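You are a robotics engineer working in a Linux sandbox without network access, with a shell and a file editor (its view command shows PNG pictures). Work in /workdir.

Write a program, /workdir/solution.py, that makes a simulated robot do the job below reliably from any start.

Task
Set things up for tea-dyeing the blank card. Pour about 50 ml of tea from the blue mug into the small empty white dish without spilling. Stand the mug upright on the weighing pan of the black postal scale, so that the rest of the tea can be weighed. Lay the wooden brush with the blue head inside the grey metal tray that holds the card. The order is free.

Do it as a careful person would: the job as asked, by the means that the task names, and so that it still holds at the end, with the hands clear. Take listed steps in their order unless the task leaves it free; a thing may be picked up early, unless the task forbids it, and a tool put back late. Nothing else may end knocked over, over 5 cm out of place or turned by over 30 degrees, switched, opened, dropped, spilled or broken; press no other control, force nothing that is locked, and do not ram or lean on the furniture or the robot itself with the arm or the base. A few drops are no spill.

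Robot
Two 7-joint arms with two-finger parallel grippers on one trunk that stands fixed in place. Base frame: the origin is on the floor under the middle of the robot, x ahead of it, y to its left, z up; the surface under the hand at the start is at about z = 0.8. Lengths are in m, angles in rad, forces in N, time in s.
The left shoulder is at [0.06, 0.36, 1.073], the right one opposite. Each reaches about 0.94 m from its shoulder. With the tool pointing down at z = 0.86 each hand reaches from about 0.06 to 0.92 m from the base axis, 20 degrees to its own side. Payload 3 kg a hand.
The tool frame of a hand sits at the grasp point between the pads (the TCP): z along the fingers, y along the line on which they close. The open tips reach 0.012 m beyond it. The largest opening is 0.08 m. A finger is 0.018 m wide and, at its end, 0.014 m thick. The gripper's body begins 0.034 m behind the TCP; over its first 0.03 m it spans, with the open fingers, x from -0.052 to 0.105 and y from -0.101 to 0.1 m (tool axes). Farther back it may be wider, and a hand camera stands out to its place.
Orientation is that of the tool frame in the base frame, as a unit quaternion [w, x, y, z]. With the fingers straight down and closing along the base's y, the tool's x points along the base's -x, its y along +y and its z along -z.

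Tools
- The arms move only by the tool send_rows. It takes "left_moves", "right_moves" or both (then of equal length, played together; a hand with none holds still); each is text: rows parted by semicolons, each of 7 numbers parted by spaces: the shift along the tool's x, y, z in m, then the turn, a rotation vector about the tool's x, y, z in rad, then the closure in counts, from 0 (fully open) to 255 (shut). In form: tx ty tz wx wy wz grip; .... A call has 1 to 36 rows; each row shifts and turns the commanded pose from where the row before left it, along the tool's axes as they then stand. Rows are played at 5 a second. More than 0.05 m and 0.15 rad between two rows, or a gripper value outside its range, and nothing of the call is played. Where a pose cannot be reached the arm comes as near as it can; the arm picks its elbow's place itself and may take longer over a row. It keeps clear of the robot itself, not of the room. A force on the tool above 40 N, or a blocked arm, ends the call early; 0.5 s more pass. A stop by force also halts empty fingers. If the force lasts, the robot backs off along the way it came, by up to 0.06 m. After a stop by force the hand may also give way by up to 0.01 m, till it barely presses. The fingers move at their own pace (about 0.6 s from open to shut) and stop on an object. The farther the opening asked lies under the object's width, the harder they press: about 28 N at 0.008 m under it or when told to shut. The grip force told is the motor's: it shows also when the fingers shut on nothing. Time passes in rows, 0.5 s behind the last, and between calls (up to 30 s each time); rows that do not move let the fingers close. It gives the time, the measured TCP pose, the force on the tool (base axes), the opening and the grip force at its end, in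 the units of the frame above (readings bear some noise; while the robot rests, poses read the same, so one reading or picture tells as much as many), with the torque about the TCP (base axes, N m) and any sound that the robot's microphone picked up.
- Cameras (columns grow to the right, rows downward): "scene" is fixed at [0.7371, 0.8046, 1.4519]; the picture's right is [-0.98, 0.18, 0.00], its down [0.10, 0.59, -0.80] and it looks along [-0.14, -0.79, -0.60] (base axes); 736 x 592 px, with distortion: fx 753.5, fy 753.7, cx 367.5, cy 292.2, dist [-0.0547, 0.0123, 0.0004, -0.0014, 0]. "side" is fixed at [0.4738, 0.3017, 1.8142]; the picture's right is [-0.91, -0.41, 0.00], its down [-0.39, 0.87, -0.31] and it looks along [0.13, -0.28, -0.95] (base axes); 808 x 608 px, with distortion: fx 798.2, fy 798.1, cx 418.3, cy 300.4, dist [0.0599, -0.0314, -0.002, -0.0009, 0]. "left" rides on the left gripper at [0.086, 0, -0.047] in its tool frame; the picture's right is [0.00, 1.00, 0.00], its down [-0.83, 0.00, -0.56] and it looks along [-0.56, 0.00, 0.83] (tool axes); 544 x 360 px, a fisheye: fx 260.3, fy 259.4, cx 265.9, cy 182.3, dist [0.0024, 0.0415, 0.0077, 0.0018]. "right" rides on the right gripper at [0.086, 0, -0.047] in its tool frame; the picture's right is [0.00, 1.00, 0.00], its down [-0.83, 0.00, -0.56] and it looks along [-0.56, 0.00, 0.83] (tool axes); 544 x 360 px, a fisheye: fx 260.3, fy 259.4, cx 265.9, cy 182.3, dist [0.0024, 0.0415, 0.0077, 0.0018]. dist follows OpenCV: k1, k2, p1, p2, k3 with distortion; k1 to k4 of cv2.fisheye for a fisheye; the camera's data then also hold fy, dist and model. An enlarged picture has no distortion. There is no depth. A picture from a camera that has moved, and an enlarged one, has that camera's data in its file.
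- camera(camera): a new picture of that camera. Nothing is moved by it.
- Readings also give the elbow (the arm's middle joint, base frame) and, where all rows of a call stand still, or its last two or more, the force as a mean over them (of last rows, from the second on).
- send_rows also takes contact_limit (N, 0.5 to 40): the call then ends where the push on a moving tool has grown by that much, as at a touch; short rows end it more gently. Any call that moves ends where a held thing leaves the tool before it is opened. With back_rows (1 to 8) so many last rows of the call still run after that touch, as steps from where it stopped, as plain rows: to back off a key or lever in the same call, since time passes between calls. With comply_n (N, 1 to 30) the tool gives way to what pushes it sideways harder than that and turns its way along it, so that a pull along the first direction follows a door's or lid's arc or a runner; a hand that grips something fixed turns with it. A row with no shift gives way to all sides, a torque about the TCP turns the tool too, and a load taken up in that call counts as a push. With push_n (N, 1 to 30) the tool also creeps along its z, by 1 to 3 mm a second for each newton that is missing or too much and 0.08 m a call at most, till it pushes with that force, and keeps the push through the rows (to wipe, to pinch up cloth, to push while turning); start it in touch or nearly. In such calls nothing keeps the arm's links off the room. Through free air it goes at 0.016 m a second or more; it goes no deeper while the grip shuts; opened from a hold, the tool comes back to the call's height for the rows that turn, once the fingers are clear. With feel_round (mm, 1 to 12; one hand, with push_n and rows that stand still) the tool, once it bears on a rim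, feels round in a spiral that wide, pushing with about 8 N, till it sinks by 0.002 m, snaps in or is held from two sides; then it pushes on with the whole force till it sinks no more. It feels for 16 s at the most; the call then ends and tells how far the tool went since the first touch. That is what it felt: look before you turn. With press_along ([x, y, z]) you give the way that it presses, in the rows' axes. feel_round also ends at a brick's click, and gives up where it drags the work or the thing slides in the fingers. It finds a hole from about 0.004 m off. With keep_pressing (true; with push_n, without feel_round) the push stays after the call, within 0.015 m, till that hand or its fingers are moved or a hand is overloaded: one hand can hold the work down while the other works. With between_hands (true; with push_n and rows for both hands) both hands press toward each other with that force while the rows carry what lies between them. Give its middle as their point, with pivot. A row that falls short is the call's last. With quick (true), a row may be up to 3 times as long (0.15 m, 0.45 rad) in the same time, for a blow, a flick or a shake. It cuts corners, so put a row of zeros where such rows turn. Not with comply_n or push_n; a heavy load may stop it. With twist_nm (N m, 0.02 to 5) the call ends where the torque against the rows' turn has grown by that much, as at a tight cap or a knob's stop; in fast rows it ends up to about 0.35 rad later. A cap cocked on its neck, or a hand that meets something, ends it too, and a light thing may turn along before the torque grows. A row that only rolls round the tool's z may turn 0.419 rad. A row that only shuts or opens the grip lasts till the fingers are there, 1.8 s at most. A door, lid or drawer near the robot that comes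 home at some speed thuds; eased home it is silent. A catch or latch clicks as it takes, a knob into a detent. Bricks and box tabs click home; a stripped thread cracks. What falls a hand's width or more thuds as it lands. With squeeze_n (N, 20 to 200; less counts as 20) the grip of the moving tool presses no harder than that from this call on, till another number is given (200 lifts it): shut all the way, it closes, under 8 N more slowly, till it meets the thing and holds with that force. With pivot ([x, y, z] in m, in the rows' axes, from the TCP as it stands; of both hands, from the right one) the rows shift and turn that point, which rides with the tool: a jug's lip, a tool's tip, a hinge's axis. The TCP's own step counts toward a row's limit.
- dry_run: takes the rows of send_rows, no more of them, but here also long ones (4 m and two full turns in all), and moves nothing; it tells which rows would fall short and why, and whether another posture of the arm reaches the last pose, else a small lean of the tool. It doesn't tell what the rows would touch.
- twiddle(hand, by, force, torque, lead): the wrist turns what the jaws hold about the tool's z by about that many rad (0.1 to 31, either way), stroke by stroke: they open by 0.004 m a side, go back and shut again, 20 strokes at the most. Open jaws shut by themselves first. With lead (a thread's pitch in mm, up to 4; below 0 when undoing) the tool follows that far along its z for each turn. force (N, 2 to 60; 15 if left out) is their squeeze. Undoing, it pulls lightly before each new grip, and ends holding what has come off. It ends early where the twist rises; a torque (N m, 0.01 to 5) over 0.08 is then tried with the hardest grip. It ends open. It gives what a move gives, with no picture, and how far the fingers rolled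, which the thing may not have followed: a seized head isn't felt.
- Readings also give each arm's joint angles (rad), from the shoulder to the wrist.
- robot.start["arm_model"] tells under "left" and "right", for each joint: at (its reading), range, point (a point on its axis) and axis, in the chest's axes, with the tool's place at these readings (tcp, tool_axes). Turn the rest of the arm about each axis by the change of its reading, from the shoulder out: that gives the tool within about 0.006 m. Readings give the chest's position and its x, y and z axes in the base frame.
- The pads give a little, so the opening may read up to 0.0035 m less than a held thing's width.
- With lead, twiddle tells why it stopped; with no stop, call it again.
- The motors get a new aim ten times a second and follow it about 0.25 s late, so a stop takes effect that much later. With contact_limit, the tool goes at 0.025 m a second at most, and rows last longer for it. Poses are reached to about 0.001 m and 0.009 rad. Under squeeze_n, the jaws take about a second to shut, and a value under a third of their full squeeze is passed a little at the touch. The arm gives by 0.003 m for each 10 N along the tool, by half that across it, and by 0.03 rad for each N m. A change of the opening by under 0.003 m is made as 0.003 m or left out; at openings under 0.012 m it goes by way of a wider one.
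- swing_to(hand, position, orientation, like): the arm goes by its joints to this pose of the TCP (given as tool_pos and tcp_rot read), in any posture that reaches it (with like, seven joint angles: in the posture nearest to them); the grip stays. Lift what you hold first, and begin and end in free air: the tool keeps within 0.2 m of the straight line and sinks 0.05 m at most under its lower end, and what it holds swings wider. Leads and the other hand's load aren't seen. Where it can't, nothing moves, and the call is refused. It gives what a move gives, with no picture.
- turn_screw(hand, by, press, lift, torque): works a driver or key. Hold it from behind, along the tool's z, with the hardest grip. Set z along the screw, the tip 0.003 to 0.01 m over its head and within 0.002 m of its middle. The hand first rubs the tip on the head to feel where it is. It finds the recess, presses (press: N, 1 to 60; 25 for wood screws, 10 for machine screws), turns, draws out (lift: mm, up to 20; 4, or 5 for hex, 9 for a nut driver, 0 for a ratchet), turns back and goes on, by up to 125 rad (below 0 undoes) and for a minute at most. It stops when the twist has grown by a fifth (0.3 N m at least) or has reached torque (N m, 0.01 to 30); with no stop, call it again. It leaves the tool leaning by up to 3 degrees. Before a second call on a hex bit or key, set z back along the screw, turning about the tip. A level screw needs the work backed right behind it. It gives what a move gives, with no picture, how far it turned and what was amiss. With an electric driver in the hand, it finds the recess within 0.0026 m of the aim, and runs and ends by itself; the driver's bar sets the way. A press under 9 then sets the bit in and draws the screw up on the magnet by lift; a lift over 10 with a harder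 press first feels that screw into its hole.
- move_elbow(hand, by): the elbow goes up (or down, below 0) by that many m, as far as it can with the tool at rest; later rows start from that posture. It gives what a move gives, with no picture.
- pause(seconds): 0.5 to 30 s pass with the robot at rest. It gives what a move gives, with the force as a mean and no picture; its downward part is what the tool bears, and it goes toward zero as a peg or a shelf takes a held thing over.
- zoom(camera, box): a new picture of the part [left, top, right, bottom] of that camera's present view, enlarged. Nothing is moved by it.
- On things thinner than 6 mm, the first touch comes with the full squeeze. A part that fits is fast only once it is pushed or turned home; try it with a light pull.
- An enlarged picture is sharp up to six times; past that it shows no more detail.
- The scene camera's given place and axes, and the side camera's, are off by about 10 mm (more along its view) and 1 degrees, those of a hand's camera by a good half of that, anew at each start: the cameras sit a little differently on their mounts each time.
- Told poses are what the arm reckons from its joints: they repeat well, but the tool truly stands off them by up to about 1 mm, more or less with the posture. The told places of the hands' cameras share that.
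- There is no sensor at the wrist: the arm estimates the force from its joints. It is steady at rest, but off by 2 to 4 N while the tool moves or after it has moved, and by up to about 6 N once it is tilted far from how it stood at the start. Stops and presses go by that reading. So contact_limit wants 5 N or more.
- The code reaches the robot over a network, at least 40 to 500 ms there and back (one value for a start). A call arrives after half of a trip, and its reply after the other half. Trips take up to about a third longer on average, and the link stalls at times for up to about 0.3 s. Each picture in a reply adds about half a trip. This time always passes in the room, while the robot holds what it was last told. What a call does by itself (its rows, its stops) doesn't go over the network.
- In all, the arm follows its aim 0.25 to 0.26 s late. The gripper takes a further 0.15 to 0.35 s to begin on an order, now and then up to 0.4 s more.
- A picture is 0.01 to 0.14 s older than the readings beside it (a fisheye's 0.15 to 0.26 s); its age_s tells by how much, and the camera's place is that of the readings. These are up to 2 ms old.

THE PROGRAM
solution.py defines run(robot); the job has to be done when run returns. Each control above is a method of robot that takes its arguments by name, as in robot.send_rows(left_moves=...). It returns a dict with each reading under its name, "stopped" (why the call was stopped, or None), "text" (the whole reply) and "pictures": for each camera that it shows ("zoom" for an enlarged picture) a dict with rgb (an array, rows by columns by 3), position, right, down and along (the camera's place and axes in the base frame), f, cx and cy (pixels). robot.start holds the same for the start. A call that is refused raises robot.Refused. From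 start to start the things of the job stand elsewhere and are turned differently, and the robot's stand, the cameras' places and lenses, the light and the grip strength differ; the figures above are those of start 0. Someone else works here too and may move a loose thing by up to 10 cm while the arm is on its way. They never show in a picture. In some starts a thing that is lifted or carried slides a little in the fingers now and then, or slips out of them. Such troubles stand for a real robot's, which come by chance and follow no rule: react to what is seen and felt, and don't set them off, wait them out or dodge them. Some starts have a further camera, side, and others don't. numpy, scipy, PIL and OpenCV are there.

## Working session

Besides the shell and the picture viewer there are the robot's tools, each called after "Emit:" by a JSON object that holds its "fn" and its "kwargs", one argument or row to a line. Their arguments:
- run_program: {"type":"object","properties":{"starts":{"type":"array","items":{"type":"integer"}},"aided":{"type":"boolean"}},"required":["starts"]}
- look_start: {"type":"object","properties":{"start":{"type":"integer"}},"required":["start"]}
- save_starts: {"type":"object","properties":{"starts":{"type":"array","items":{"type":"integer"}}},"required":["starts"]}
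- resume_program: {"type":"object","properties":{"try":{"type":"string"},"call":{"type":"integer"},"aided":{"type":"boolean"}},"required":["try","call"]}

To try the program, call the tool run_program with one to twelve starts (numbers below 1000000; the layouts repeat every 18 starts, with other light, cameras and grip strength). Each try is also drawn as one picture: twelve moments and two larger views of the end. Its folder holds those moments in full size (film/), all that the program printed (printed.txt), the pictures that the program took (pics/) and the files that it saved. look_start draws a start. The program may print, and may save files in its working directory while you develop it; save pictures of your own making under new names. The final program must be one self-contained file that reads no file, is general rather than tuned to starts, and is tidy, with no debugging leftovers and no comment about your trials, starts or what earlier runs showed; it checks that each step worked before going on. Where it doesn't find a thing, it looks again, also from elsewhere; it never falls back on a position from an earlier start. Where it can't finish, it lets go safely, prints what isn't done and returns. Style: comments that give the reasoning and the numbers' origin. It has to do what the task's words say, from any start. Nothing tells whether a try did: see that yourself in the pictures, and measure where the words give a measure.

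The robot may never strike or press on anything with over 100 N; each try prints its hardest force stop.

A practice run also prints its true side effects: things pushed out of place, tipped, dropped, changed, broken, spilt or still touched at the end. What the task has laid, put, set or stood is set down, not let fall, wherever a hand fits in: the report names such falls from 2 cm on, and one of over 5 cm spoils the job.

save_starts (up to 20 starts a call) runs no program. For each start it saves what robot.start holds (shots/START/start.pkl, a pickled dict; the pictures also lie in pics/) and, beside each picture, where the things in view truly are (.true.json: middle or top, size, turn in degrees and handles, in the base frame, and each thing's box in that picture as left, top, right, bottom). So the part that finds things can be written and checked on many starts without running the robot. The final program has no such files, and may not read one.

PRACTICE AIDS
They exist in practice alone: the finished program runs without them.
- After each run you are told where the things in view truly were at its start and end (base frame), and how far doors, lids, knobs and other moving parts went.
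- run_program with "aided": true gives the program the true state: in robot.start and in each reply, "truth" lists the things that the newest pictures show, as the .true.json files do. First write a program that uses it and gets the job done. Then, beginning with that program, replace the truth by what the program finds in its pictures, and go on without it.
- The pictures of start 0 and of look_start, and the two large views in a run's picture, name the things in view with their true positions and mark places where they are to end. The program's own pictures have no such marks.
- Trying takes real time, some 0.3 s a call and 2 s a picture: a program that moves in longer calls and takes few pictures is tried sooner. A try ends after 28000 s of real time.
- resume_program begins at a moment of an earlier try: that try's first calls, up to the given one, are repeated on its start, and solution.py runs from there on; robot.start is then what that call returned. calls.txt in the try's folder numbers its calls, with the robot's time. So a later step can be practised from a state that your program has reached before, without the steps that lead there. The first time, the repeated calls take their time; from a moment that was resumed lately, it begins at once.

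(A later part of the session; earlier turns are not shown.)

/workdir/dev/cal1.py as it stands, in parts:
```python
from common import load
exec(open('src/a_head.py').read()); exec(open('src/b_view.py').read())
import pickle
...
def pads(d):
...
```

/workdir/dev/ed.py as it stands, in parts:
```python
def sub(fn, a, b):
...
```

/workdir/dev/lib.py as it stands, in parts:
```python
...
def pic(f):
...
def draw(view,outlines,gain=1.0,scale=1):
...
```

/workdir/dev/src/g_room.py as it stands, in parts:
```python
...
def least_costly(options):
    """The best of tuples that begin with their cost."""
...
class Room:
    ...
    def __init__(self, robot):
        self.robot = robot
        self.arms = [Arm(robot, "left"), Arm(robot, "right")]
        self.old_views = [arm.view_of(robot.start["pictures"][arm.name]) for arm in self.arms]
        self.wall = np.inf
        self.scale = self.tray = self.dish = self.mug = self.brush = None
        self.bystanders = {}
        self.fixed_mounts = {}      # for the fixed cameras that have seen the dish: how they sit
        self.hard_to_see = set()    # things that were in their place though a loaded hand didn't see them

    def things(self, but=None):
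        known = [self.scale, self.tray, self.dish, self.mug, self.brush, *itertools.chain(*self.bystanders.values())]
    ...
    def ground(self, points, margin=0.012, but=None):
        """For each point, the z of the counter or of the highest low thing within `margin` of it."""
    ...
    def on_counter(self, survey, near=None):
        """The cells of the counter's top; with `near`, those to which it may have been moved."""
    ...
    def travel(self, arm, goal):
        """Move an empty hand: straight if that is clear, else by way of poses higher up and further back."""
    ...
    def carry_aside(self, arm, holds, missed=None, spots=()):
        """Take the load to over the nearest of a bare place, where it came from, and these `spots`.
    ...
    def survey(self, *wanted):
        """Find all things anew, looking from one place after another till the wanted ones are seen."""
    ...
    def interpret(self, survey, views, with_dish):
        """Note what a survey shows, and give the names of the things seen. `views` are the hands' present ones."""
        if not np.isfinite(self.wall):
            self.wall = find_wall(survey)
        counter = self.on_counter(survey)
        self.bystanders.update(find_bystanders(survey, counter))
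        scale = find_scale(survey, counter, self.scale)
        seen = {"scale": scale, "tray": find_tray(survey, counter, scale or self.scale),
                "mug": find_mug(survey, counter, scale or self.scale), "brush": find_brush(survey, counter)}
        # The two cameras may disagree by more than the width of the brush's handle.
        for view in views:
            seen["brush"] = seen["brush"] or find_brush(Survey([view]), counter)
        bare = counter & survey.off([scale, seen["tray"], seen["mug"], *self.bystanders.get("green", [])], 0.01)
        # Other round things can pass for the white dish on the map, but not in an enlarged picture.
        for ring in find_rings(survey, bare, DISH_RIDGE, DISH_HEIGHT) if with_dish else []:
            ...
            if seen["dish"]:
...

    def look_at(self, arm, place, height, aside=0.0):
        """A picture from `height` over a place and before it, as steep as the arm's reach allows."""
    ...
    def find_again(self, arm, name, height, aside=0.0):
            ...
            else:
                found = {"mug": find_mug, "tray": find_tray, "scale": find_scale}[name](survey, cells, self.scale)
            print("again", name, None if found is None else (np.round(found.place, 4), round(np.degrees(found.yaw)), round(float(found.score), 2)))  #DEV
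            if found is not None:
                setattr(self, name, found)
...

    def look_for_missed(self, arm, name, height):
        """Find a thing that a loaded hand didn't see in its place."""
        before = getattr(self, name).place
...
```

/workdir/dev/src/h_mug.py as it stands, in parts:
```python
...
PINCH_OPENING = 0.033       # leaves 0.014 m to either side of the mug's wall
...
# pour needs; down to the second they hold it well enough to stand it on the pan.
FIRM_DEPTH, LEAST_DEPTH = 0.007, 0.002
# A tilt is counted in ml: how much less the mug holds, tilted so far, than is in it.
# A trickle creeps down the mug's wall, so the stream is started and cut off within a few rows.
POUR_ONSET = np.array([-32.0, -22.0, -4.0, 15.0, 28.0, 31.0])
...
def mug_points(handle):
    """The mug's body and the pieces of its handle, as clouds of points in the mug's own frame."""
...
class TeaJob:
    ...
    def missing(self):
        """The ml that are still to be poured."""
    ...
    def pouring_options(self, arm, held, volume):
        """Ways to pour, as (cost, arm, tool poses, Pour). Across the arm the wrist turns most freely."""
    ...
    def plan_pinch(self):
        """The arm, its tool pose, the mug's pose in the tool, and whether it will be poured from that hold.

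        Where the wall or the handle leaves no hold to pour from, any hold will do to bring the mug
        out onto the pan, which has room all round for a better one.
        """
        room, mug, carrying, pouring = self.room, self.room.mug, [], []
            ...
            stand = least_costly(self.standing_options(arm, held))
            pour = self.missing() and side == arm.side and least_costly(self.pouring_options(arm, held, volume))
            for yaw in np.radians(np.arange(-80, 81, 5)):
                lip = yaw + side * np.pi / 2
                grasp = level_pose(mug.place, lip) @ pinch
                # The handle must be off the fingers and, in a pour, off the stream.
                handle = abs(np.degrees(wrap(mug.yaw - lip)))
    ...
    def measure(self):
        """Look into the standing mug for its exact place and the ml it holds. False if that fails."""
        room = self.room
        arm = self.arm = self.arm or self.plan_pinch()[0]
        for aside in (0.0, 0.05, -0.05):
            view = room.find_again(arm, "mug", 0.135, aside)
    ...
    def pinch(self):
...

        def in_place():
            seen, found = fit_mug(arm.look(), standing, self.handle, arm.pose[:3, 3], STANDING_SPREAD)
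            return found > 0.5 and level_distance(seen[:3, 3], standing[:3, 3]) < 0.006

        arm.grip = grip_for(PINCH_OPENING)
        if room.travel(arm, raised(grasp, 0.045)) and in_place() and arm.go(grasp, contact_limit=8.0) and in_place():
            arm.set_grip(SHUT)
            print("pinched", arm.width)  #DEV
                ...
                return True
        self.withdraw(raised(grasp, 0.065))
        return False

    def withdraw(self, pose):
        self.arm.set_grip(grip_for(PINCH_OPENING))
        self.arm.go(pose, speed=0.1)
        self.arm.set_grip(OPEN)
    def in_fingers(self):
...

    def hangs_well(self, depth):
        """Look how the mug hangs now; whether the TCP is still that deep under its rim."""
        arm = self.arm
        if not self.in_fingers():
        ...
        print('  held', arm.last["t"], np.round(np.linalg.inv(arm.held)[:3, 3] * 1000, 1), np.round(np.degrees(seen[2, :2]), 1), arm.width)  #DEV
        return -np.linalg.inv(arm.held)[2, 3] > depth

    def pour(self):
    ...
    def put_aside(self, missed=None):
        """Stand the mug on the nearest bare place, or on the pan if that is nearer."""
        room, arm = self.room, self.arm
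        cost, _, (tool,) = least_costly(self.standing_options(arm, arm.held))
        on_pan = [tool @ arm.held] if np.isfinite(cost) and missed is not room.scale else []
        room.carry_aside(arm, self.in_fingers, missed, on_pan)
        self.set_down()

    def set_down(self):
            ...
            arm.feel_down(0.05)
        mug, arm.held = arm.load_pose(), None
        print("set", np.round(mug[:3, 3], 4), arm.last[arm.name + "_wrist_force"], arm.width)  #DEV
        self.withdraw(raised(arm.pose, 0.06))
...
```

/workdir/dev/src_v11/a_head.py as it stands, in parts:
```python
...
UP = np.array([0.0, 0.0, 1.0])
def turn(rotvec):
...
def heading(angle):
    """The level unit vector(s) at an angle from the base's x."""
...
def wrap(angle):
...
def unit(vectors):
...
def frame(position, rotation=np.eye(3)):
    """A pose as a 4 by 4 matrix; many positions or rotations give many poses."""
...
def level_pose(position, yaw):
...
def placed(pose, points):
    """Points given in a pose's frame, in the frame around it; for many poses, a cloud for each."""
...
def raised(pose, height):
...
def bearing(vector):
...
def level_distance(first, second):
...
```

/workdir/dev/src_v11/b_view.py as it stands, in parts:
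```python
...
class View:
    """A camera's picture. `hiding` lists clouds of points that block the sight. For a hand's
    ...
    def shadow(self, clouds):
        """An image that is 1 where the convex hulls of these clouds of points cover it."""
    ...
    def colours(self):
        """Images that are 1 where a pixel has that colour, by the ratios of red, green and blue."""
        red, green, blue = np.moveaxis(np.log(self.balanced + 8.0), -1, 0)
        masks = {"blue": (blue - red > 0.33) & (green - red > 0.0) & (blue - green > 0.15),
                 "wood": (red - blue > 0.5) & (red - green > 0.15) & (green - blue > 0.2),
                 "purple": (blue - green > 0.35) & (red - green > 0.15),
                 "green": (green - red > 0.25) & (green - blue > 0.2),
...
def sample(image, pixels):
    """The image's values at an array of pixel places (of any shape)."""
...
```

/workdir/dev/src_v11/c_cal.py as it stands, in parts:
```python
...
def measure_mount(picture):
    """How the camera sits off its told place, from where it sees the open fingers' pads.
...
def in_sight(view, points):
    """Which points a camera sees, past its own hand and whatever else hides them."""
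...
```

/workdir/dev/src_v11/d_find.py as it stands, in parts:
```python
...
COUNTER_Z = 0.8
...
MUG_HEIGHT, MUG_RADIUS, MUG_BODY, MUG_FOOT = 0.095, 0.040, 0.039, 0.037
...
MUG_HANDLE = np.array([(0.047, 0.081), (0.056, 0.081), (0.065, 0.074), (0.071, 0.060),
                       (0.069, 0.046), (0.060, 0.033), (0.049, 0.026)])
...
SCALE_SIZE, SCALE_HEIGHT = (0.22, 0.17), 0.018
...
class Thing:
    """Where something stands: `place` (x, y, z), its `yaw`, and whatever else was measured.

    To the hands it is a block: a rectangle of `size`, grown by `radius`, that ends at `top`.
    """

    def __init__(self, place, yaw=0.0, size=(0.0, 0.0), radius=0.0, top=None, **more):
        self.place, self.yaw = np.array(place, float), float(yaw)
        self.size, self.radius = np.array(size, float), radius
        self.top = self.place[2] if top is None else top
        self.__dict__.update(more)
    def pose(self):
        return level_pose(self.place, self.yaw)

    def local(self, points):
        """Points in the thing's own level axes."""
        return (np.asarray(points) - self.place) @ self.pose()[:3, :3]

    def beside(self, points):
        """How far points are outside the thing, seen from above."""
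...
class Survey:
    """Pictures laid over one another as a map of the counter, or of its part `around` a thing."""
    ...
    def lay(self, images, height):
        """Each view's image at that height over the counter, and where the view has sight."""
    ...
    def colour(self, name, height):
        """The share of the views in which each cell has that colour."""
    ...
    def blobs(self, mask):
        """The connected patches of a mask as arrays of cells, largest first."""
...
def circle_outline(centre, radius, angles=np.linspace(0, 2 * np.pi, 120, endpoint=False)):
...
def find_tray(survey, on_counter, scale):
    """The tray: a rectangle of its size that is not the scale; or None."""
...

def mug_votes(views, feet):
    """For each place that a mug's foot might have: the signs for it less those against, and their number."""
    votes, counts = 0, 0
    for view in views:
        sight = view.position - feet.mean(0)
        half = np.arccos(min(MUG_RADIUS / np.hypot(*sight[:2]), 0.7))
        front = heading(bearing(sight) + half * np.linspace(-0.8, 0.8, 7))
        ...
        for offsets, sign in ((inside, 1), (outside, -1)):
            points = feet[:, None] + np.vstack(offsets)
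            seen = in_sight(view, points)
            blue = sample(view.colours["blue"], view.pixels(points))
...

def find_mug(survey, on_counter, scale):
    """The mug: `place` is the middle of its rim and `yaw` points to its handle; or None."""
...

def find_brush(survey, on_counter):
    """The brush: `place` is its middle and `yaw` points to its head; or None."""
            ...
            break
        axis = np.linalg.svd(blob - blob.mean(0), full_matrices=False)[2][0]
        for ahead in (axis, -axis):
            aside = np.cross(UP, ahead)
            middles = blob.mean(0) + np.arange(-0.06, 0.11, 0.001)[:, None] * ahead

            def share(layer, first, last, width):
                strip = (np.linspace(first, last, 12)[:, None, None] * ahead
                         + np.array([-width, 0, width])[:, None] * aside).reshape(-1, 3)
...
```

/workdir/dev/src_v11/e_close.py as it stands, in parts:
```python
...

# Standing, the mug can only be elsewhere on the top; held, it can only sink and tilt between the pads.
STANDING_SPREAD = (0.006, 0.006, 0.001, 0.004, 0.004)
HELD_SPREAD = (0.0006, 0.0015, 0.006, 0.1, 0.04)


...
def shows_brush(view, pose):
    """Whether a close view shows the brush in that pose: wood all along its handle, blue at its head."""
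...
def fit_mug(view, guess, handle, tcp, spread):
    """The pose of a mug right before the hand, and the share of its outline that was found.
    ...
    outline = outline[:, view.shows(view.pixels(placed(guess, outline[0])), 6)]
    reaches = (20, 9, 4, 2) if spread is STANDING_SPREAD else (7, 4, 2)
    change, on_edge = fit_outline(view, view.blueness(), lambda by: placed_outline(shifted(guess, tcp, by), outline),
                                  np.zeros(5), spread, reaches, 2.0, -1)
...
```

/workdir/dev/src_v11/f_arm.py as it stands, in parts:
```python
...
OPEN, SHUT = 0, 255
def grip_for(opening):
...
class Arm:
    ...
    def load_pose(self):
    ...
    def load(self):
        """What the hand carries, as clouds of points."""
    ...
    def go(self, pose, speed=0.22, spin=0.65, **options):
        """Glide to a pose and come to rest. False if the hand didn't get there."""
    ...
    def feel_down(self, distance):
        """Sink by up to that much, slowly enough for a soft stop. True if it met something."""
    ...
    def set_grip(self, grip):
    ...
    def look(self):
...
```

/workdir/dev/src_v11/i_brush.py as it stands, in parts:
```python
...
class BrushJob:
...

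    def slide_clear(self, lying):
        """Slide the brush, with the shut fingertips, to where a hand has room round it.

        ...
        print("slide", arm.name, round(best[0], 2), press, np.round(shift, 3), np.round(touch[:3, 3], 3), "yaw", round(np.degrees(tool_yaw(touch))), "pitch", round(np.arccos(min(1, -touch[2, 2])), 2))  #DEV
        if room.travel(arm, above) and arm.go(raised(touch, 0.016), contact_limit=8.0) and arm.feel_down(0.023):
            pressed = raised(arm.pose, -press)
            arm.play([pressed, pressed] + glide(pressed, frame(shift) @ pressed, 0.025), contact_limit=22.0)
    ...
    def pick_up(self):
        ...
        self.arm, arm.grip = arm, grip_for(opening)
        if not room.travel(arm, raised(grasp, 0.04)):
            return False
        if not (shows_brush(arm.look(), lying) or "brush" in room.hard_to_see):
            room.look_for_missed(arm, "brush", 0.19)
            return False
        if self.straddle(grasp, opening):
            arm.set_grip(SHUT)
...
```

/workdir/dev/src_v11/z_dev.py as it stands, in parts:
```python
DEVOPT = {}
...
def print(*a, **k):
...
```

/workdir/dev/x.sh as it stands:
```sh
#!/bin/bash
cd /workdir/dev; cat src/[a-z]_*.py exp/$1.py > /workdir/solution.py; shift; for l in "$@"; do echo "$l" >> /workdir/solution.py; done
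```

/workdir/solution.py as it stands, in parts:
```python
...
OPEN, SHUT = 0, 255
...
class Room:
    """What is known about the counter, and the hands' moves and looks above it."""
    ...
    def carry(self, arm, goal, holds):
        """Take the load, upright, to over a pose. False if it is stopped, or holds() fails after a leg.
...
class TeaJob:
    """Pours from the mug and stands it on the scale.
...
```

```bash
cd /workdir/dev; cp -r src src_v12; python3 - <<'E'
from ed import sub
sub('b_view.py','''        masks = {"blue": (blue - red > 0.33) & (green - red > 0.0) & (blue - green > 0.15),
                 "wood": (red - blue > 0.5) & (red - green > 0.15) & (green - blue > 0.2),
''','''        # In full light the wood washes out toward a pale yellow.
        glare = np.clip((self.rgb[..., 0] - 200) / 55, 0, 1)
        masks = {"blue": (blue - red > 0.33) & (green - red > 0.0) & (blue - green > 0.15),
                 "wood": (red - blue > 0.5 - 0.2 * glare) & (red - green > 0.15 - 0.11 * glare) & (green - blue > 0.2),
''')
sub('d_find.py','''        axis = np.linalg.svd(blob - blob.mean(0), full_matrices=False)[2][0]
        for ahead in (axis, -axis):
''','''        axis = np.linalg.svd(blob - blob.mean(0), full_matrices=False)[2][0]
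        # Tea has the colour of wood and the mug that of the head, but the tea in the dish is a wide
        # patch: its cells scatter 0.018 m about its axis, the handle's 0.006 m.
        if np.std(blob @ np.cross(UP, axis)) > 0.009:
            continue
        for ahead in (axis, -axis):
''')
sub('i_brush.py','''        if room.travel(arm, above) and arm.go(raised(touch, 0.016), contact_limit=8.0) and arm.feel_down(0.023):
''','''        if not (room.travel(arm, above) and self.in_place(arm, lying)):
            return
        if arm.go(raised(touch, 0.016), contact_limit=8.0) and arm.feel_down(0.023):
''')
sub('i_brush.py','''        if not room.travel(arm, raised(grasp, 0.04)):
            return False
        if not (shows_brush(arm.look(), lying) or "brush" in room.hard_to_see):
            room.look_for_missed(arm, "brush", 0.19)
            return False
''','''        if not (room.travel(arm, raised(grasp, 0.04)) and self.in_place(arm, lying)):
            return False
''')
sub('i_brush.py','''    def slide_clear(self, lying):
''','''    def in_place(self, arm, lying):
        """Whether the hand, from just above, sees the brush where it lay. If not, it is looked for."""
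        if shows_brush(arm.look(), lying) or "brush" in self.room.hard_to_see:
            return True
        arm.grip = OPEN
        self.room.look_for_missed(arm, "brush", 0.19)
        return False

    def slide_clear(self, lying):
''')

# leaning mug
sub('d_find.py','''def mug_votes(views, feet):
    """For each place that a mug's foot might have: the signs for it less those against, and their number."""
    votes, counts = 0, 0
    for view in views:
        sight = view.position - feet.mean(0)
''','''def mug_votes(views, feet, lean):
    """For each place that a mug's foot might have: the signs for it less those against, and their number."""
    votes, counts = 0, 0
    for view in views:
        sight = (view.position - feet.mean(0)) @ lean
''')
sub('d_find.py','''            points = feet[:, None] + np.vstack(offsets)
''','''            points = feet[:, None] + np.vstack(offsets) @ lean.T
''')
s=open('src/d_find.py').read()
a=s.index('def find_mug('); b=s.index('def find_brush(')
s=s[:a]+'''def mug_near(views, place, scale, tilt, toward):
    """The best fit within 0.05 m of a place for a mug that leans so far that way, and its votes."""
    steps, lean = np.linspace(-0.05, 0.05, 21 if tilt else 41), turn(tilt * heading(toward + np.pi / 2))
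    feet = place + np.stack(np.meshgrid(steps, steps, [0.0]), -1).reshape(-1, 3)
    if scale is not None and not tilt:
        feet[scale.beside(feet) < 0, 2] = scale.top
    feet[:, 2] += MUG_FOOT * np.sin(tilt)
    votes, counts = mug_votes(views, feet, lean)
    best = votes.argmax()
    return Thing(feet[best] + MUG_HEIGHT * lean[:, 2], radius=MUG_RADIUS, lean=lean, votes=votes[best],
                 score=votes[best] / max(counts[best], 1))


def find_mug(survey, on_counter, scale):
    """The mug: `place` is the middle of its rim and `yaw` points to its handle; or None."""
    # From steeply above, the mug may show less blue than the brush's head.
    for blob in survey.blobs(on_counter & (survey.colour("blue", 0.045) > 0.6))[:2]:
        near = functools.partial(mug_near, survey.views, blob.mean(0) + COUNTER_Z * UP, scale)
        mug = near(0.0, 0.0)
        if DEVOPT.get("v"): print("mugvote", np.round(mug.place, 3), round(mug.votes), round(mug.score, 2))  #DEV
        # After a slip it may lean on the tray's rim or the scale's edge: by 10 to 25 degrees, from their heights.
        if 0.2 < mug.score < 0.8:
            leaning = max(itertools.starmap(near, itertools.product(np.radians([12, 21]), np.radians(range(0, 360, 30)))),
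                          key=lambda one: one.votes)
            print("leanvote", round(mug.score, 2), round(leaning.score, 2), np.round(leaning.place, 3), np.round(leaning.lean[:, 2], 2))  #DEV
            if leaning.score > max(mug.score + 0.1, 0.7):
                mug = leaning
        if mug.votes > 25 and mug.score > 0.6:
            mug.yaw = handle_yaw(survey.views, mug)
            return mug
    return None


def handle_yaw(views, mug):
    """The direction in which a handle would explain the blue seen outside the mug's body."""
    yaws, foot = np.radians(np.arange(0, 360, 4)), mug.pose() @ frame(-MUG_HEIGHT * UP)
    arcs = placed(foot, heading(yaws)[:, None] * MUG_HANDLE[:, :1] + MUG_HANDLE[:, 1:] * UP)
    body = np.vstack([placed(foot, circle_outline(height * UP, MUG_RADIUS + 0.003)[0]) for height in (0, MUG_HEIGHT)])
    votes = np.zeros(len(yaws))
    for view in views:
        pixels = view.pixels(arcs)
        telling = in_sight(view, arcs) & (sample(view.shadow([body]), pixels) < 0.5)
        votes += ((2 * sample(view.colours["blue"], pixels) - 1) * telling).sum(1)
    return wrap(mug.yaw + yaws[ndimage.gaussian_filter1d(votes, 1.5, mode="wrap").argmax()])


'''+s[b:]
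open('src/d_find.py','w').write(s)
E
cat src/a_head.py; grep -n "def in_sight" -B2 -A22 src/c_cal.py src/b_view.py
```

```text
"""Set things up for tea-dyeing: pour 50 ml of tea, stand the mug on the scale, lay the brush in the tray.

The hands' cameras map the counter, and each thing is found again from close by before it is touched.
The tea's level, seen in the mug, gives the tilt for the pour, and afterwards tells how much has gone.
The things' sizes were measured on the things themselves; their places always come from the pictures.
Lengths are in m and angles in rad, in the base frame unless a comment names another.
"""
import functools
import itertools

import cv2
import numpy as np
from scipy import ndimage
from scipy.optimize import least_squares
from scipy.spatial.transform import Rotation

UP = np.array([0.0, 0.0, 1.0])


def turn(rotvec):
    return Rotation.from_rotvec(rotvec).as_matrix()


def heading(angle):
    """The level unit vector(s) at an angle from the base's x."""
    angle = np.asarray(angle, float)
    return np.stack([np.cos(angle), np.sin(angle), np.zeros_like(angle)], -1)


def wrap(angle):
    return (angle + np.pi) % (2 * np.pi) - np.pi


def unit(vectors):
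    return vectors / np.maximum(np.linalg.norm(vectors, axis=-1, keepdims=True), 1e-12)


def frame(position, rotation=np.eye(3)):
    """A pose as a 4 by 4 matrix; many positions or rotations give many poses."""
    pose = np.zeros(np.broadcast_shapes(np.shape(position)[:-1], np.shape(rotation)[:-2]) + (4, 4))
    pose[..., :3, :3], pose[..., :3, 3], pose[..., 3, 3] = rotation, position, 1.0
    return pose


def level_pose(position, yaw):
    return frame(position, np.stack([heading(yaw), heading(yaw + np.pi / 2), 0 * heading(yaw) + UP], -1))


def placed(pose, points):
    """Points given in a pose's frame, in the frame around it; for many poses, a cloud for each."""
    shift = pose[..., None, :3, 3] if pose.ndim > 2 else pose[:3, 3]
    return np.asarray(points) @ np.swapaxes(pose[..., :3, :3], -1, -2) + shift


def raised(pose, height):
    return frame(height * UP) @ pose


def bearing(vector):
    return np.arctan2(vector[1], vector[0])


def level_distance(first, second):
    return np.linalg.norm(np.subtract(first, second)[..., :2], axis=-1)


class Trouble(Exception):
    """A step that can't be finished."""


src/c_cal.py-47-
src/c_cal.py-48-
src/c_cal.py:49:def in_sight(view, points):
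src/c_cal.py-50-    """Which points a camera sees, past its own hand and whatever else hides them."""
src/c_cal.py-51-    pixels = view.pixels(points)
src/c_cal.py-52-    seen = view.shows(pixels)
src/c_cal.py-53-    if view.hiding:
src/c_cal.py-54-        seen &= sample(cv2.dilate(view.shadow(view.hiding), np.ones((9, 9))), pixels) < 0.5
src/c_cal.py-55-    if view.opening is None:
src/c_cal.py-56-        return seen
src/c_cal.py-57-    sight = unit((np.asarray(points) - view.position) @ view.axes)
src/c_cal.py-58-    in_tool = sight @ CAMERA_AXES.T
src/c_cal.py-59-    # Where the line of sight crosses the plane of the fingers.
src/c_cal.py-60-    crossing = CAMERA_PLACE + in_tool * (CAMERA_PLACE[0] / np.maximum(-in_tool[..., :1], 1e-6))
src/c_cal.py-61-    y, z = np.abs(crossing[..., 1]), crossing[..., 2]
src/c_cal.py-62-    hidden = (z < -0.022) | ((z < 0.020) & (y > view.opening / 2 - 0.012) & (y < view.opening / 2 + 0.045))
src/c_cal.py-63-    return seen & (sight[..., 2] > 0.38) & ~hidden
src/c_cal.py-64-
src/c_cal.py-65-
```

```bash
cd /workdir/dev; python3 - <<'E'
from ed import sub
sub('d_find.py','''    """Where something stands: `place` (x, y, z), its `yaw`, and whatever else was measured.

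    To the hands it is a block: a rectangle of `size`, grown by `radius`, that ends at `top`.
    """

    def __init__(self, place, yaw=0.0, size=(0.0, 0.0), radius=0.0, top=None, **more):
        self.place, self.yaw = np.array(place, float), float(yaw)
''','''    """Where something stands: `place` (x, y, z), its `yaw`, and whatever else was measured.

    To the hands it is a block: a rectangle of `size`, grown by `radius`, that ends at `top`.
    `lean` is the rotation that tilts it off the upright.
    """

    def __init__(self, place, yaw=0.0, size=(0.0, 0.0), radius=0.0, top=None, lean=np.eye(3), **more):
        self.place, self.yaw, self.lean = np.array(place, float), float(yaw), lean
''')
sub('d_find.py','''        return level_pose(self.place, self.yaw)

    def local(self, points):
        """Points in the thing's own level axes."""
''','''        return frame(self.place, self.lean @ turn(self.yaw * UP))

    def leans(self):
        return self.lean[2, 2] < 1.0

    def local(self, points):
        """Points in the thing's own axes."""
''')
sub('d_find.py','''            leaning = max(itertools.starmap(near, itertools.product(np.radians([12, 21]), np.radians(range(0, 360, 30)))),
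                          key=lambda one: one.votes)
''','''            leaning = max((near(tilt, toward) for tilt in np.radians([12, 21]) for toward in np.arange(12) * np.pi / 6),
                          key=lambda one: one.votes)
''')
sub('e_close.py','''STANDING_SPREAD = (0.006, 0.006, 0.001, 0.004, 0.004)
''','''STANDING_SPREAD = (0.006, 0.006, 0.001, 0.004, 0.004)
LEANING_SPREAD = (0.006, 0.006, 0.004, 0.08, 0.08)
''')
sub('e_close.py','''    reaches = (20, 9, 4, 2) if spread is STANDING_SPREAD else (7, 4, 2)
''','''    reaches = (7, 4, 2) if spread is HELD_SPREAD else (20, 9, 4, 2)
''')
open('src/e_close.py','w').write(open('src_v12/e_close.py').read()) if False else None
s=open('src/e_close.py').read().rstrip('\n')+'''


def fit_lean(view, mug):
    """Refine a mug's pose if it leans. Upright it seems to by up to 3 degrees; on an edge it does by 9 or more."""
    seen, found = fit_mug(view, mug.pose(), 0.0, mug.place - MUG_HEIGHT / 2 * UP, LEANING_SPREAD)
    tilt = np.arccos(min(seen[2, 2], 1.0))
    print("lean", np.round(seen[:3, 3], 4), round(np.degrees(tilt), 1), round(np.degrees(bearing(seen[:3, 2]))), round(found, 2))  #DEV
    leans = tilt > np.radians(6)
    if found > 0.5 and (leans or mug.leans()):
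        mug.place, mug.lean = seen[:3, 3], turn(leans * tilt * unit(np.cross(UP, seen[:3, 2])))


'''
open('src/e_close.py','w').write(s)
E
cat > t31.py <<'E'
from lib import *
import multiprocessing as mp, time
cv2.setNumThreads(1)
def one(R):
    res=[]
    for h in ('left','right'):
        fs=sorted(glob.glob(R+'/pics/*%s.png'%h)); m=max([measure_mount(pic(f)) for f in fs[:2]],key=lambda x:x[1])[0]
        for f in fs:
            n=int(os.path.basename(f)[:3]); z=R+'/pics/%03d_zoom.json'%(n+1); p=json.load(open(f[:-4]+'.json'))
            if not(os.path.exists(z) and 1.02<p['position'][2]<1.13 and n>8): continue
            v=View(pic(f),(),m,0.08); ax=v.axes[:,2]; zz=json.load(open(z))
            vz=View(pic(z[:-5]),(),m,0.08); c=(np.array(vz.rgb.shape[1::-1])/2-vz.centre)/vz.focal; d=vz.axes@np.r_[c,1]
            if np.linalg.norm(vz.position-v.position)>0.001: continue
            at=v.position+d*(0.89-v.position[2])/d[2]; near=Thing(at)
            S=Survey([v],near); on=level_distance(S.cells,at)<0.15
            best=None
            for sc in (None,Thing((*at[:2],0.818),0,SCALE_SIZE)):
                mug=find_mug(S,on,sc)
                if mug and (best is None or mug.score>best.score): best=mug
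            if best is None: res.append((R[14:],n,None)); continue
            seen,found=fit_mug(v,best.pose(),0.0,best.place-MUG_HEIGHT/2*UP,LEANING_SPREAD)
            res.append((R[14:],n,round(float(best.score),2),bool(best.leans()),round(float(np.degrees(np.arccos(seen[2,2]))),1),round(float(found),2),round(float(seen[2,3]-best.place[2]),4)))
    return res
if __name__=='__main__':
    Rs=[R for R in sorted(glob.glob('/workdir/runs/0*')) if int(R.split('/')[-1][:3]) in (30,31,33,44,51,52,56,59)]
    with mp.Pool(2) as p: res=sum(p.map(one,Rs),[])
    ok=[r for r in res if r[2]]; P(len(res),[r for r in res if not r[2]])
    A=np.array([r[2:] for r in ok],float); P(np.percentile(A,[0,1,5,50,95,99,100],axis=0))
    P([r for r in ok if r[3] or r[4]>3 or r[5]<0.6])
E
cat > t32.py <<'E'
from lib import *
import time
R='/workdir/runs/062_start5408'; ims=[]
for h in ('left','right'):
    fs=sorted(glob.glob(R+'/pics/*%s.png'%h)); m=max([measure_mount(pic(f)) for f in fs[:2]],key=lambda x:x[1])[0]
    for f in fs:
        n=int(os.path.basename(f)[:3])
        if not 68<n<110: continue
        v=View(pic(f),(),m,0.08); S=Survey([v],Thing((0.62,0.07,0.9))); t=time.time()
        mug=find_mug(S,level_distance(S.cells,(0.62,0.07,0))<0.15,None); t=time.time()-t
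        if mug is None: P(n,h,None); continue
        a=(mug.place.copy(),mug.lean[:,2].round(2),round(mug.score,2)); fit_lean(v,mug)
        P(n,h,round(t,2),*a,'->',mug.place,mug.lean[:,2].round(3),round(np.degrees(mug.yaw)))
        ims.append(draw(v,[placed(mug.pose(),mug_points(0.0)[0]),placed(mug.pose(),np.array([p.mean(0) for p in mug_points(0.0)[1:]]))]))
cv2.imwrite('m.png',np.hstack(ims[:3]))
E
python3 t32.py 2>&1 | tail -24; time OMP_NUM_THREADS=1 python3 t31.py 2>&1 | tail -14
```

```text
70 left 0.53 [0.5725 0.0459 0.9006] [0.   0.21 0.98] 0.98 -> [0.5642 0.0428 0.9092] [0.002 0.148 0.989] 0
79 left 0.42 [0.5947 0.0677 0.9006] [-0.1   0.18  0.98] 0.73 -> [0.5947 0.0718 0.9074] [-0.107  0.162  0.981] -32
83 left None
87 left 0.39 [0.5872 0.0743 0.9019] [-0.18  0.31  0.93] 0.9 -> [0.5958 0.0689 0.8991] [-0.003  0.257  0.966] -36
92 left 0.41 [0.5935 0.0677 0.9019] [-0.18  0.31  0.93] 0.74 -> [0.5939 0.0731 0.9094] [-0.276  0.349  0.896] -32
106 left 0.4 [0.5876 0.0746 0.9019] [-0.18  0.31  0.93] 0.89 -> [0.5959 0.0691 0.899 ] [-0.003  0.257  0.966] -36
88 right 0.39 [0.5968 0.0699 0.9006] [0.   0.21 0.98] 0.96 -> [0.6019 0.0781 0.8916] [0.011 0.285 0.958] -32
93 right 0.4 [0.5965 0.0709 0.9006] [-0.1   0.18  0.98] 0.88 -> [0.5967 0.0781 0.8943] [-0.01   0.298  0.954] -40
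99 right 0.4 [0.5976 0.084  0.9006] [-0.1   0.18  0.98] 0.81 -> [0.5949 0.0708 0.9011] [-0.027  0.28   0.96 ] 48
102 right 0.4 [0.6133 0.1028 0.895 ] [0. 0. 1.] 0.71 -> [0.6008 0.0822 0.894 ] [0.024 0.303 0.953] 44
107 right 0.4 [0.6018 0.0696 0.9006] [0.   0.21 0.98] 0.91 -> [0.6007 0.0771 0.8928] [0.004 0.286 0.958] -32
209 []
[[ 0.7     0.      0.1     0.65   -0.0043]
 [ 0.7608  0.      0.2     0.72   -0.0027]
 [ 0.8     0.      0.3     0.784  -0.002 ]
 [ 0.9     0.      0.8     0.9     0.0018]
 [ 1.      1.      2.76    0.96    0.0171]
 [ 1.      1.      3.676   0.98    0.0176]
 [ 1.      1.     18.1     1.      0.0185]]
[('030_start5400', 65, 0.84, False, 3.9, 0.88, 0.0065), ('030_start5407', 14, 0.79, True, 0.4, 0.78, 0.0017), ('031_start5409', 14, 0.72, True, 1.2, 0.72, 0.0042), ('031_start5412', 15, 0.86, True, 1.3, 0.8, 0.0039), ('031_start5413', 14, 0.85, True, 0.8, 0.65, 0.0048), ('033_start7200', 84, 0.9, False, 3.3, 0.96, 0.0089), ('033_start7203', 14, 0.86, True, 0.5, 0.83, -0.0027), ('033_start7206', 65, 0.99, False, 3.4, 0.84, 0.0083), ('033_start7207', 14, 0.8, True, 0.5, 0.75, 0.0068), ('044_start9006', 62, 0.96, False, 3.4, 0.84, 0.0076), ('044_start9008', 14, 0.87, True, 18.1, 0.7, 0.0176), ('051_start9012', 14, 0.84, True, 0.4, 0.87, 0.0021), ('051_start9017', 64, 1.0, False, 3.7, 0.94, 0.008), ('052_start10802', 39, 0.9, True, 0.7, 0.82, -0.0014), ('052_start10807', 15, 0.8, True, 0.7, 0.78, -0.0026), ('056_start14412', 14, 0.8, True, 0.7, 0.76, -0.0043), ('059_start16203', 15, 0.95, True, 0.6, 0.8, 0.0056), ('059_start16205', 40, 0.83, True, 1.6, 0.74, 0.0082)]
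real	2m3.718s
user	2m57.752s
sys	0m10.714s
```

View /workdir/dev/m.png

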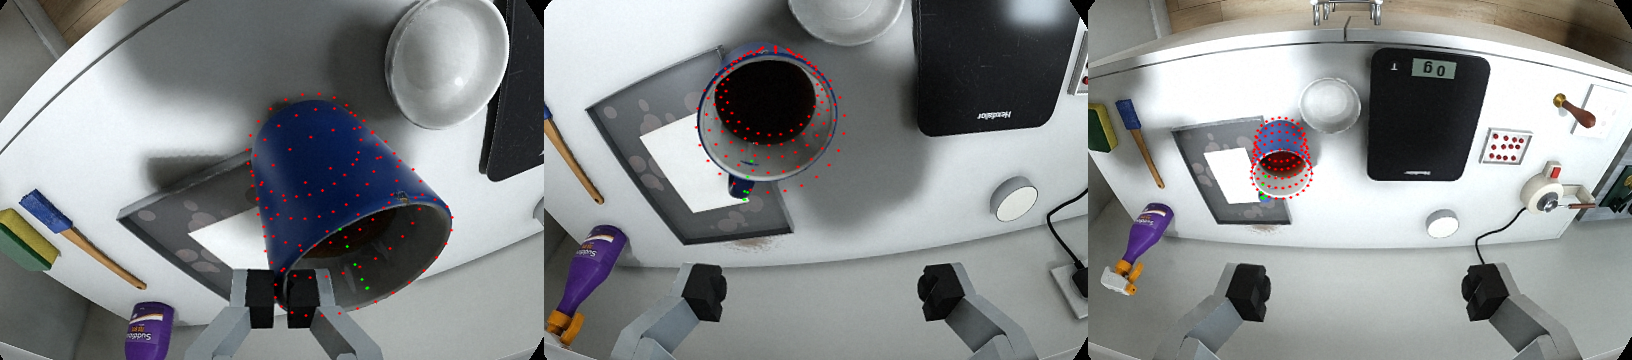

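```bash
cd /workdir/dev; python3 - <<'E'
from ed import sub
s=open('src/e_close.py').read(); s=s[:s.index('def fit_lean(')]; open('src/e_close.py','w').write(s)
sub('e_close.py','''# Standing, the mug can only be elsewhere on the top; held, it can only sink and tilt between the pads.
''','''# Standing, the mug can only be elsewhere on the top; leaning on an edge, its tilt is known to about
# 5 degrees; held, it can only sink and tilt between the pads.
''')
s=open('src/d_find.py').read()
a=s.index('def find_mug('); b=s.index('def handle_yaw(')
s=s[:a]+'''def find_mug(survey, on_counter, scale, may_lean):
    """The mug: `place` is the middle of its rim and `yaw` points to its handle; or None."""
    # From steeply above, the mug may show less blue than the brush's head.
    for blob in survey.blobs(on_counter & (survey.colour("blue", 0.045) > 0.6))[:2]:
        near = functools.partial(mug_near, survey.views, blob.mean(0) + COUNTER_Z * UP, scale)
        mug = near(0.0, 0.0)
        if DEVOPT.get("v"): print("mugvote", np.round(mug.place, 3), round(mug.votes), round(mug.score, 2))  #DEV
        if may_lean:
            # By their heights, the tray's rim and the scale's edge tilt it by 10 to 25 degrees.
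            leans = itertools.product(np.radians([11, 16, 22]), np.radians(np.arange(0, 360, 20)))
            leaning = max(itertools.starmap(near, leans), key=lambda one: one.votes)
            print("leanvote", round(mug.score, 2), round(leaning.score, 2), np.round(leaning.place, 3), np.round(leaning.lean[:, 2], 2))  #DEV
            if leaning.score > max(mug.score + 0.08, 0.7):
                mug = leaning
        if mug.votes > 25 and mug.score > 0.6:
            mug.yaw = handle_yaw(survey.views, mug)
            return mug
    return None


'''+s[b:]
open('src/d_find.py','w').write(s)
sub('g_room.py','''        self.hard_to_see = set()    # things that were in their place though a loaded hand didn't see them
''','''        self.hard_to_see = set()    # things that were in their place though a loaded hand didn't see them
        self.mug_may_lean = False   # since it slipped, or was let go over an edge
''')
sub('g_room.py','''        seen = {"scale": scale, "tray": find_tray(survey, counter, scale or self.scale),
                "mug": find_mug(survey, counter, scale or self.scale), "brush": find_brush(survey, counter)}
''','''        seen = {"scale": scale, "tray": find_tray(survey, counter, scale or self.scale),
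                "mug": find_mug(survey, counter, scale or self.scale, self.mug_may_lean),
                "brush": find_brush(survey, counter)}
''')
sub('g_room.py','''            else:
                found = {"mug": find_mug, "tray": find_tray, "scale": find_scale}[name](survey, cells, self.scale)
''','''            elif name == "mug":
                found = find_mug(survey, cells, self.scale, False)
            else:
                found = {"tray": find_tray, "scale": find_scale}[name](survey, cells, self.scale)
''')
sub('g_room.py','''    def look_for_missed(self, arm, name, height):
''','''    def find_slipped_mug(self, arm):
        """Look at a mug that may lean from both sides, since one view doesn't tell its tilt. True if it is found."""
        views = [self.look_at(arm, self.mug.place, 0.19, aside) for aside in (-0.1, 0.1)]
        survey = Survey(views, self.mug)
        mug = find_mug(survey, self.on_counter(survey, self.mug), self.scale, True)
        if mug is None:
            self.survey("mug")
        else:
            self.mug, self.mug_may_lean = mug, mug.leans()
        return mug is not None

    def look_for_missed(self, arm, name, height):
''')
sub('h_mug.py','''FIRM_DEPTH, LEAST_DEPTH = 0.007, 0.002
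''','''FIRM_DEPTH, LEAST_DEPTH = 0.007, 0.002
TIP_DEPTH = -0.002          # less deep, only the tips hold it, and it would be lost if it were carried on
''')
sub('h_mug.py','''        Where the wall or the handle leaves no hold to pour from, any hold will do to bring the mug
        out onto the pan, which has room all round for a better one.
''','''        Where the wall or the handle leaves no hold to pour from, or the mug leans so that its level
        can't be read, any hold will do to bring it onto the pan, which has room all round for a better one.
''')
sub('h_mug.py','''            pour = self.missing() and side == arm.side and least_costly(self.pouring_options(arm, held, volume))
''','''            to_pour = self.missing() and side == arm.side and not mug.leans()
            pour = to_pour and least_costly(self.pouring_options(arm, held, volume))
''')
sub('h_mug.py','''                grasp = level_pose(mug.place, lip) @ pinch
''','''                grasp = frame(mug.place, mug.lean @ turn(lip * UP)) @ pinch
''')
sub('h_mug.py','''        """Look into the standing mug for its exact place and the ml it holds. False if that fails."""
        room = self.room
        arm = self.arm = self.arm or self.plan_pinch()[0]
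''','''        """Find the mug's exact place and, unless it leans, the ml it holds. False if that fails."""
        room = self.room
        arm = self.arm = self.arm or self.plan_pinch()[0]
        if room.mug_may_lean and not room.find_slipped_mug(arm):
            return False
        if room.mug.leans():
            return True
''')
sub('h_mug.py','''        def in_place():
            seen, found = fit_mug(arm.look(), standing, self.handle, arm.pose[:3, 3], STANDING_SPREAD)
            return found > 0.5 and level_distance(seen[:3, 3], standing[:3, 3]) < 0.006

        arm.grip = grip_for(PINCH_OPENING)
        if room.travel(arm, raised(grasp, 0.045)) and in_place() and arm.go(grasp, contact_limit=8.0) and in_place():
''','''        # The place of a leaning mug is known less well, so the fingers leave more room.
        spread, slack = (LEANING_SPREAD, 0.008) if mug.leans() else (STANDING_SPREAD, 0.0)
        opening, above = PINCH_OPENING + 2 * slack, frame(0.045 * standing[:3, 2]) @ grasp

        def in_place():
            seen, found = fit_mug(arm.look(), standing, self.handle, arm.pose[:3, 3], spread)
            return found > 0.5 and level_distance(seen[:3, 3], standing[:3, 3]) < 0.006 + slack

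        arm.grip = grip_for(opening)
        if room.travel(arm, above) and in_place() and arm.go(grasp, contact_limit=8.0) and in_place():
''')
sub('h_mug.py','''        self.withdraw(raised(grasp, 0.065))
        return False

    def withdraw(self, pose):
        self.arm.set_grip(grip_for(PINCH_OPENING))
''','''        self.withdraw(raised(above, 0.02), opening)
        return False

    def withdraw(self, pose, opening=PINCH_OPENING):
        self.arm.set_grip(grip_for(opening))
''')
sub('h_mug.py','''    def hangs_well(self, depth):
        """Look how the mug hangs now; whether the TCP is still that deep under its rim."""
''','''    def depth(self):
        """How far the TCP is under the held mug's rim."""
        return -np.linalg.inv(self.arm.held)[2, 3]

    def hangs_well(self, depth):
        """Look how the mug hangs now; whether the fingers still hold it that deep."""
''')
sub('h_mug.py','''        return -np.linalg.inv(arm.held)[2, 3] > depth
''','''        return self.depth() > depth
''')
sub('h_mug.py','''        """Stand the mug on the nearest bare place, or on the pan if that is nearer."""
''','''        """Stand the mug on the nearest bare place, or on the pan if that is nearer; if barely held, where it is."""
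''')
sub('h_mug.py','''        room.carry_aside(arm, self.in_fingers, missed, on_pan)
''','''        room.carry_aside(arm, lambda: self.in_fingers() and self.depth() > TIP_DEPTH, missed, on_pan)
''')
sub('h_mug.py','''        mug, arm.held = arm.load_pose(), None
''','''        mug, under, arm.held = arm.load_pose(), room.ground(arm.load()[0], 0.005), None
        room.mug_may_lean = not self.in_fingers() or np.ptp(under) > 0
''')
E
cat src/z_dev.py | head -60; cat exp/droprim.py; sed -n '/def pinch/,/def withdraw/p' src/h_mug.py
```

```text
DEVOPT = {}
TRUTH = {}
def report(room, seen):
    def f(t): return None if t is None else '(%.3f %.3f %.0f)' % (*t.place[:2], np.degrees(t.yaw))
    print('wall %.3f' % room.wall, *[n + ' ' + str(f(seen.get(n))) for n in ('scale', 'tray', 'dish', 'mug', 'brush')], [k + f(b) for k, l in room.bystanders.items() for b in l[:1]])
def dev_display(job):
    if not DEVOPT.get('display'): return
    arm, room = job.arm, job.room
    d = room.scale.place + SCALE_DISPLAY * heading(room.scale.yaw)
    view = room.look_at(arm, (d + room.dish.place) / 2 + [0.05, 0, 0], 0.25)
    ims = []
    for c, hx, hy, r in ((d, 0.018, 0.04, 0.05), (room.dish.place - 0.025 * UP, 0.11, 0.11, 0.15)):
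        z = arm.zoom(view, c, r)
        P = c + np.stack(np.meshgrid(np.linspace(hx, -hx, int(200 * hx / hy)), np.linspace(hy, -hy, 200), [0.0], indexing='ij'), -1)[:, :, 0]
        im = sample(z.rgb, z.pixels(P))
        ims.append(np.clip(im / np.percentile(im, 90) * 220, 0, 255).astype(np.uint8))
    for az, col in zip(DEVOPT.get('marks', ()), ((255, 0, 0), (0, 160, 0))):
        u = -heading(az)[1::-1]
        cv2.line(ims[1], tuple((100 - 92 * u).astype(int).tolist()), tuple((100 - 100 * u).astype(int).tolist()), col, 2)
    job.shown = getattr(job, 'shown', 0) + 1
    cv2.imwrite('display%d.png' % job.shown, np.vstack(ims)[..., ::-1])
import pickle as _pk
_count = [0]
def _record(f):
    def g(view, *args, **kw):
        if DEVOPT.get('record'):
            _count[0] += 1
            v = {k: x for k, x in view.__dict__.items() if k not in ('rgb', 'balanced', 'colours')}
            a = [('Thing', dict(x.__dict__)) if isinstance(x, Thing) else x for x in args]
            _pk.dump((v, a), open('rec%02d_%s.pkl' % (_count[0], f.__name__), 'wb'))
        return f(view, *args, **kw)
    return g
fit_mug, fit_rim, confirm_dish, tea_depth, still_there, shows_brush, held_brush = map(_record, (fit_mug, fit_rim, confirm_dish, tea_depth, still_there, shows_brush, held_brush))
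import builtins as _b
def print(*a, **k):
    with open('log.txt', 'a') as f: _b.print(*a, file=f)
    if a and str(a[0]).startswith(('Not done', 'Trouble', 'About')): _b.print(*a)
_run = run
def run(robot):
    key = tuple(np.round(robot.start["left_tool_pos"], 4))
    thr = THR.get(key, 0.0)
    print("THR", thr)
    hold = BrushJob.holding
    state = {"dropped": False}
    def holding(self):
        arm = self.arm
        if not state["dropped"]:
            b = self.room.tray.beside(arm.load_pose()[:3, 3])
            if b < thr:
                state["dropped"] = True
                print("DROP", round(b, 3))
                arm.set_grip(grip_for(0.04)); arm.set_grip(SHUT)
                globals()["BRUSH_LEG"] = 0.06
        return hold(self)
    BrushJob.holding = holding
    hil = BrushJob.how_it_lies
    def how(self, arm, view):
        r = hil(self, arm, view)
        if state["dropped"] and DEVOPT.get("truth"):
            for t in robot.camera(camera=arm.name).get("truth", []):
                if "brush" in t.get("name", ""): print("TRUE", {k: v for k, v in t.items() if k != "box"})
        return r
    BrushJob.how_it_lies = how
    globals()["BRUSH_LEG"] = 0.018
    _run(robot)
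THR = {(0.4804, 0.1953, 1.1557): 0.05, (0.5634, 0.1819, 1.0781): 0.03, (0.5282, 0.2735, 1.1609): 0.015, (0.4681, 0.2583, 1.1239): 0.005, (0.4599, 0.301, 1.0614): -0.005, (0.5269, 0.2824, 1.159): -0.02, (0.4749, 0.3037, 1.0895): -0.035, (0.5412, 0.3266, 1.0952): 0.02, (0.5763, 0.2251, 1.1509): -0.01, (0.6043, 0.3359, 1.1583): 0.0}
    def pinch(self):
        """Take hold of the standing mug. False, with the hand clear again, if it isn't where it was."""
        room, mug = self.room, self.room.mug
        arm, grasp, held, self.pouring = self.plan_pinch()
        if self.on_pan() and not self.pouring:
            raise Trouble("neither hand can pour from the mug")
        standing = grasp @ held
        self.arm, self.handle = arm, wrap(mug.yaw - bearing(standing[:3, 0]))

        # The place of a leaning mug is known less well, so the fingers leave more room.
        spread, slack = (LEANING_SPREAD, 0.008) if mug.leans() else (STANDING_SPREAD, 0.0)
        opening, above = PINCH_OPENING + 2 * slack, frame(0.045 * standing[:3, 2]) @ grasp

        def in_place():
            seen, found = fit_mug(arm.look(), standing, self.handle, arm.pose[:3, 3], spread)
            return found > 0.5 and level_distance(seen[:3, 3], standing[:3, 3]) < 0.006 + slack

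        arm.grip = grip_for(opening)
        if room.travel(arm, above) and in_place() and arm.go(grasp, contact_limit=8.0) and in_place():
            arm.set_grip(SHUT)
            print("pinched", arm.width)  #DEV
            # The wall is 0.004 m thick, and the flat pads bridge its curve.
            if 0.002 < arm.width < 0.010:
                arm.take(standing, mug_points(self.handle), MUG_LEG)
                room.mug, self.pinched = None, arm.held
                return True
        self.withdraw(raised(above, 0.02), opening)
        return False

    def withdraw(self, pose, opening=PINCH_OPENING):
```

```bash
cd /workdir/dev; cat > exp/lean.py <<'E'
_run = run
def run(robot):
    rng = np.random.default_rng(int(abs(robot.start["left_tool_pos"][0]) * 1e4) + DEVOPT.get("seed", 0))
    name, off = ("tray", "tray", "scale")[rng.integers(3)], rng.choice([-1, 1, 1]) * rng.uniform(0.008, 0.03)
    pour, state = TeaJob.pour, {}
    def first(self):
        if state: return pour(self)
        state[1] = 1
        room, arm = self.room, self.arm
        thing, here = getattr(room, name), arm.load_pose()
        line = np.linspace(here[:3, 3], thing.place, 300)
        at = line[np.argmax(thing.beside(line) < off)]
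        print("LEAN", name, round(off, 3), np.round(at, 3))
        room.carry(arm, level_pose(at, bearing(here[:3, 0])), self.in_fingers)
        arm.go(raised(arm.pose, -0.006)); arm.set_grip(grip_for(0.06)); arm.go(raised(arm.pose, 0.05)); arm.set_grip(SHUT)
        return False
    TeaJob.pour = first
    fsm = Room.find_slipped_mug
    def find(self, arm):
        r = fsm(self, arm)
        print("FOUND", r, np.round(self.mug.place, 4), np.round(self.mug.lean[:, 2], 2), round(np.degrees(self.mug.yaw)))
        for t in robot.camera(camera=arm.name).get("truth", []):
            if t["name"] == "mug": print("TRUE", {k: t[k] for k in t if k in ("centre", "tilt", "turn", "foot_top_z", "yaw")})
        return r
    Room.find_slipped_mug = find
    _run(robot)
E
./x.sh lean "DEVOPT.update(record=False,display=False,skip='BrushJob')"
```

```text
(no output)
```

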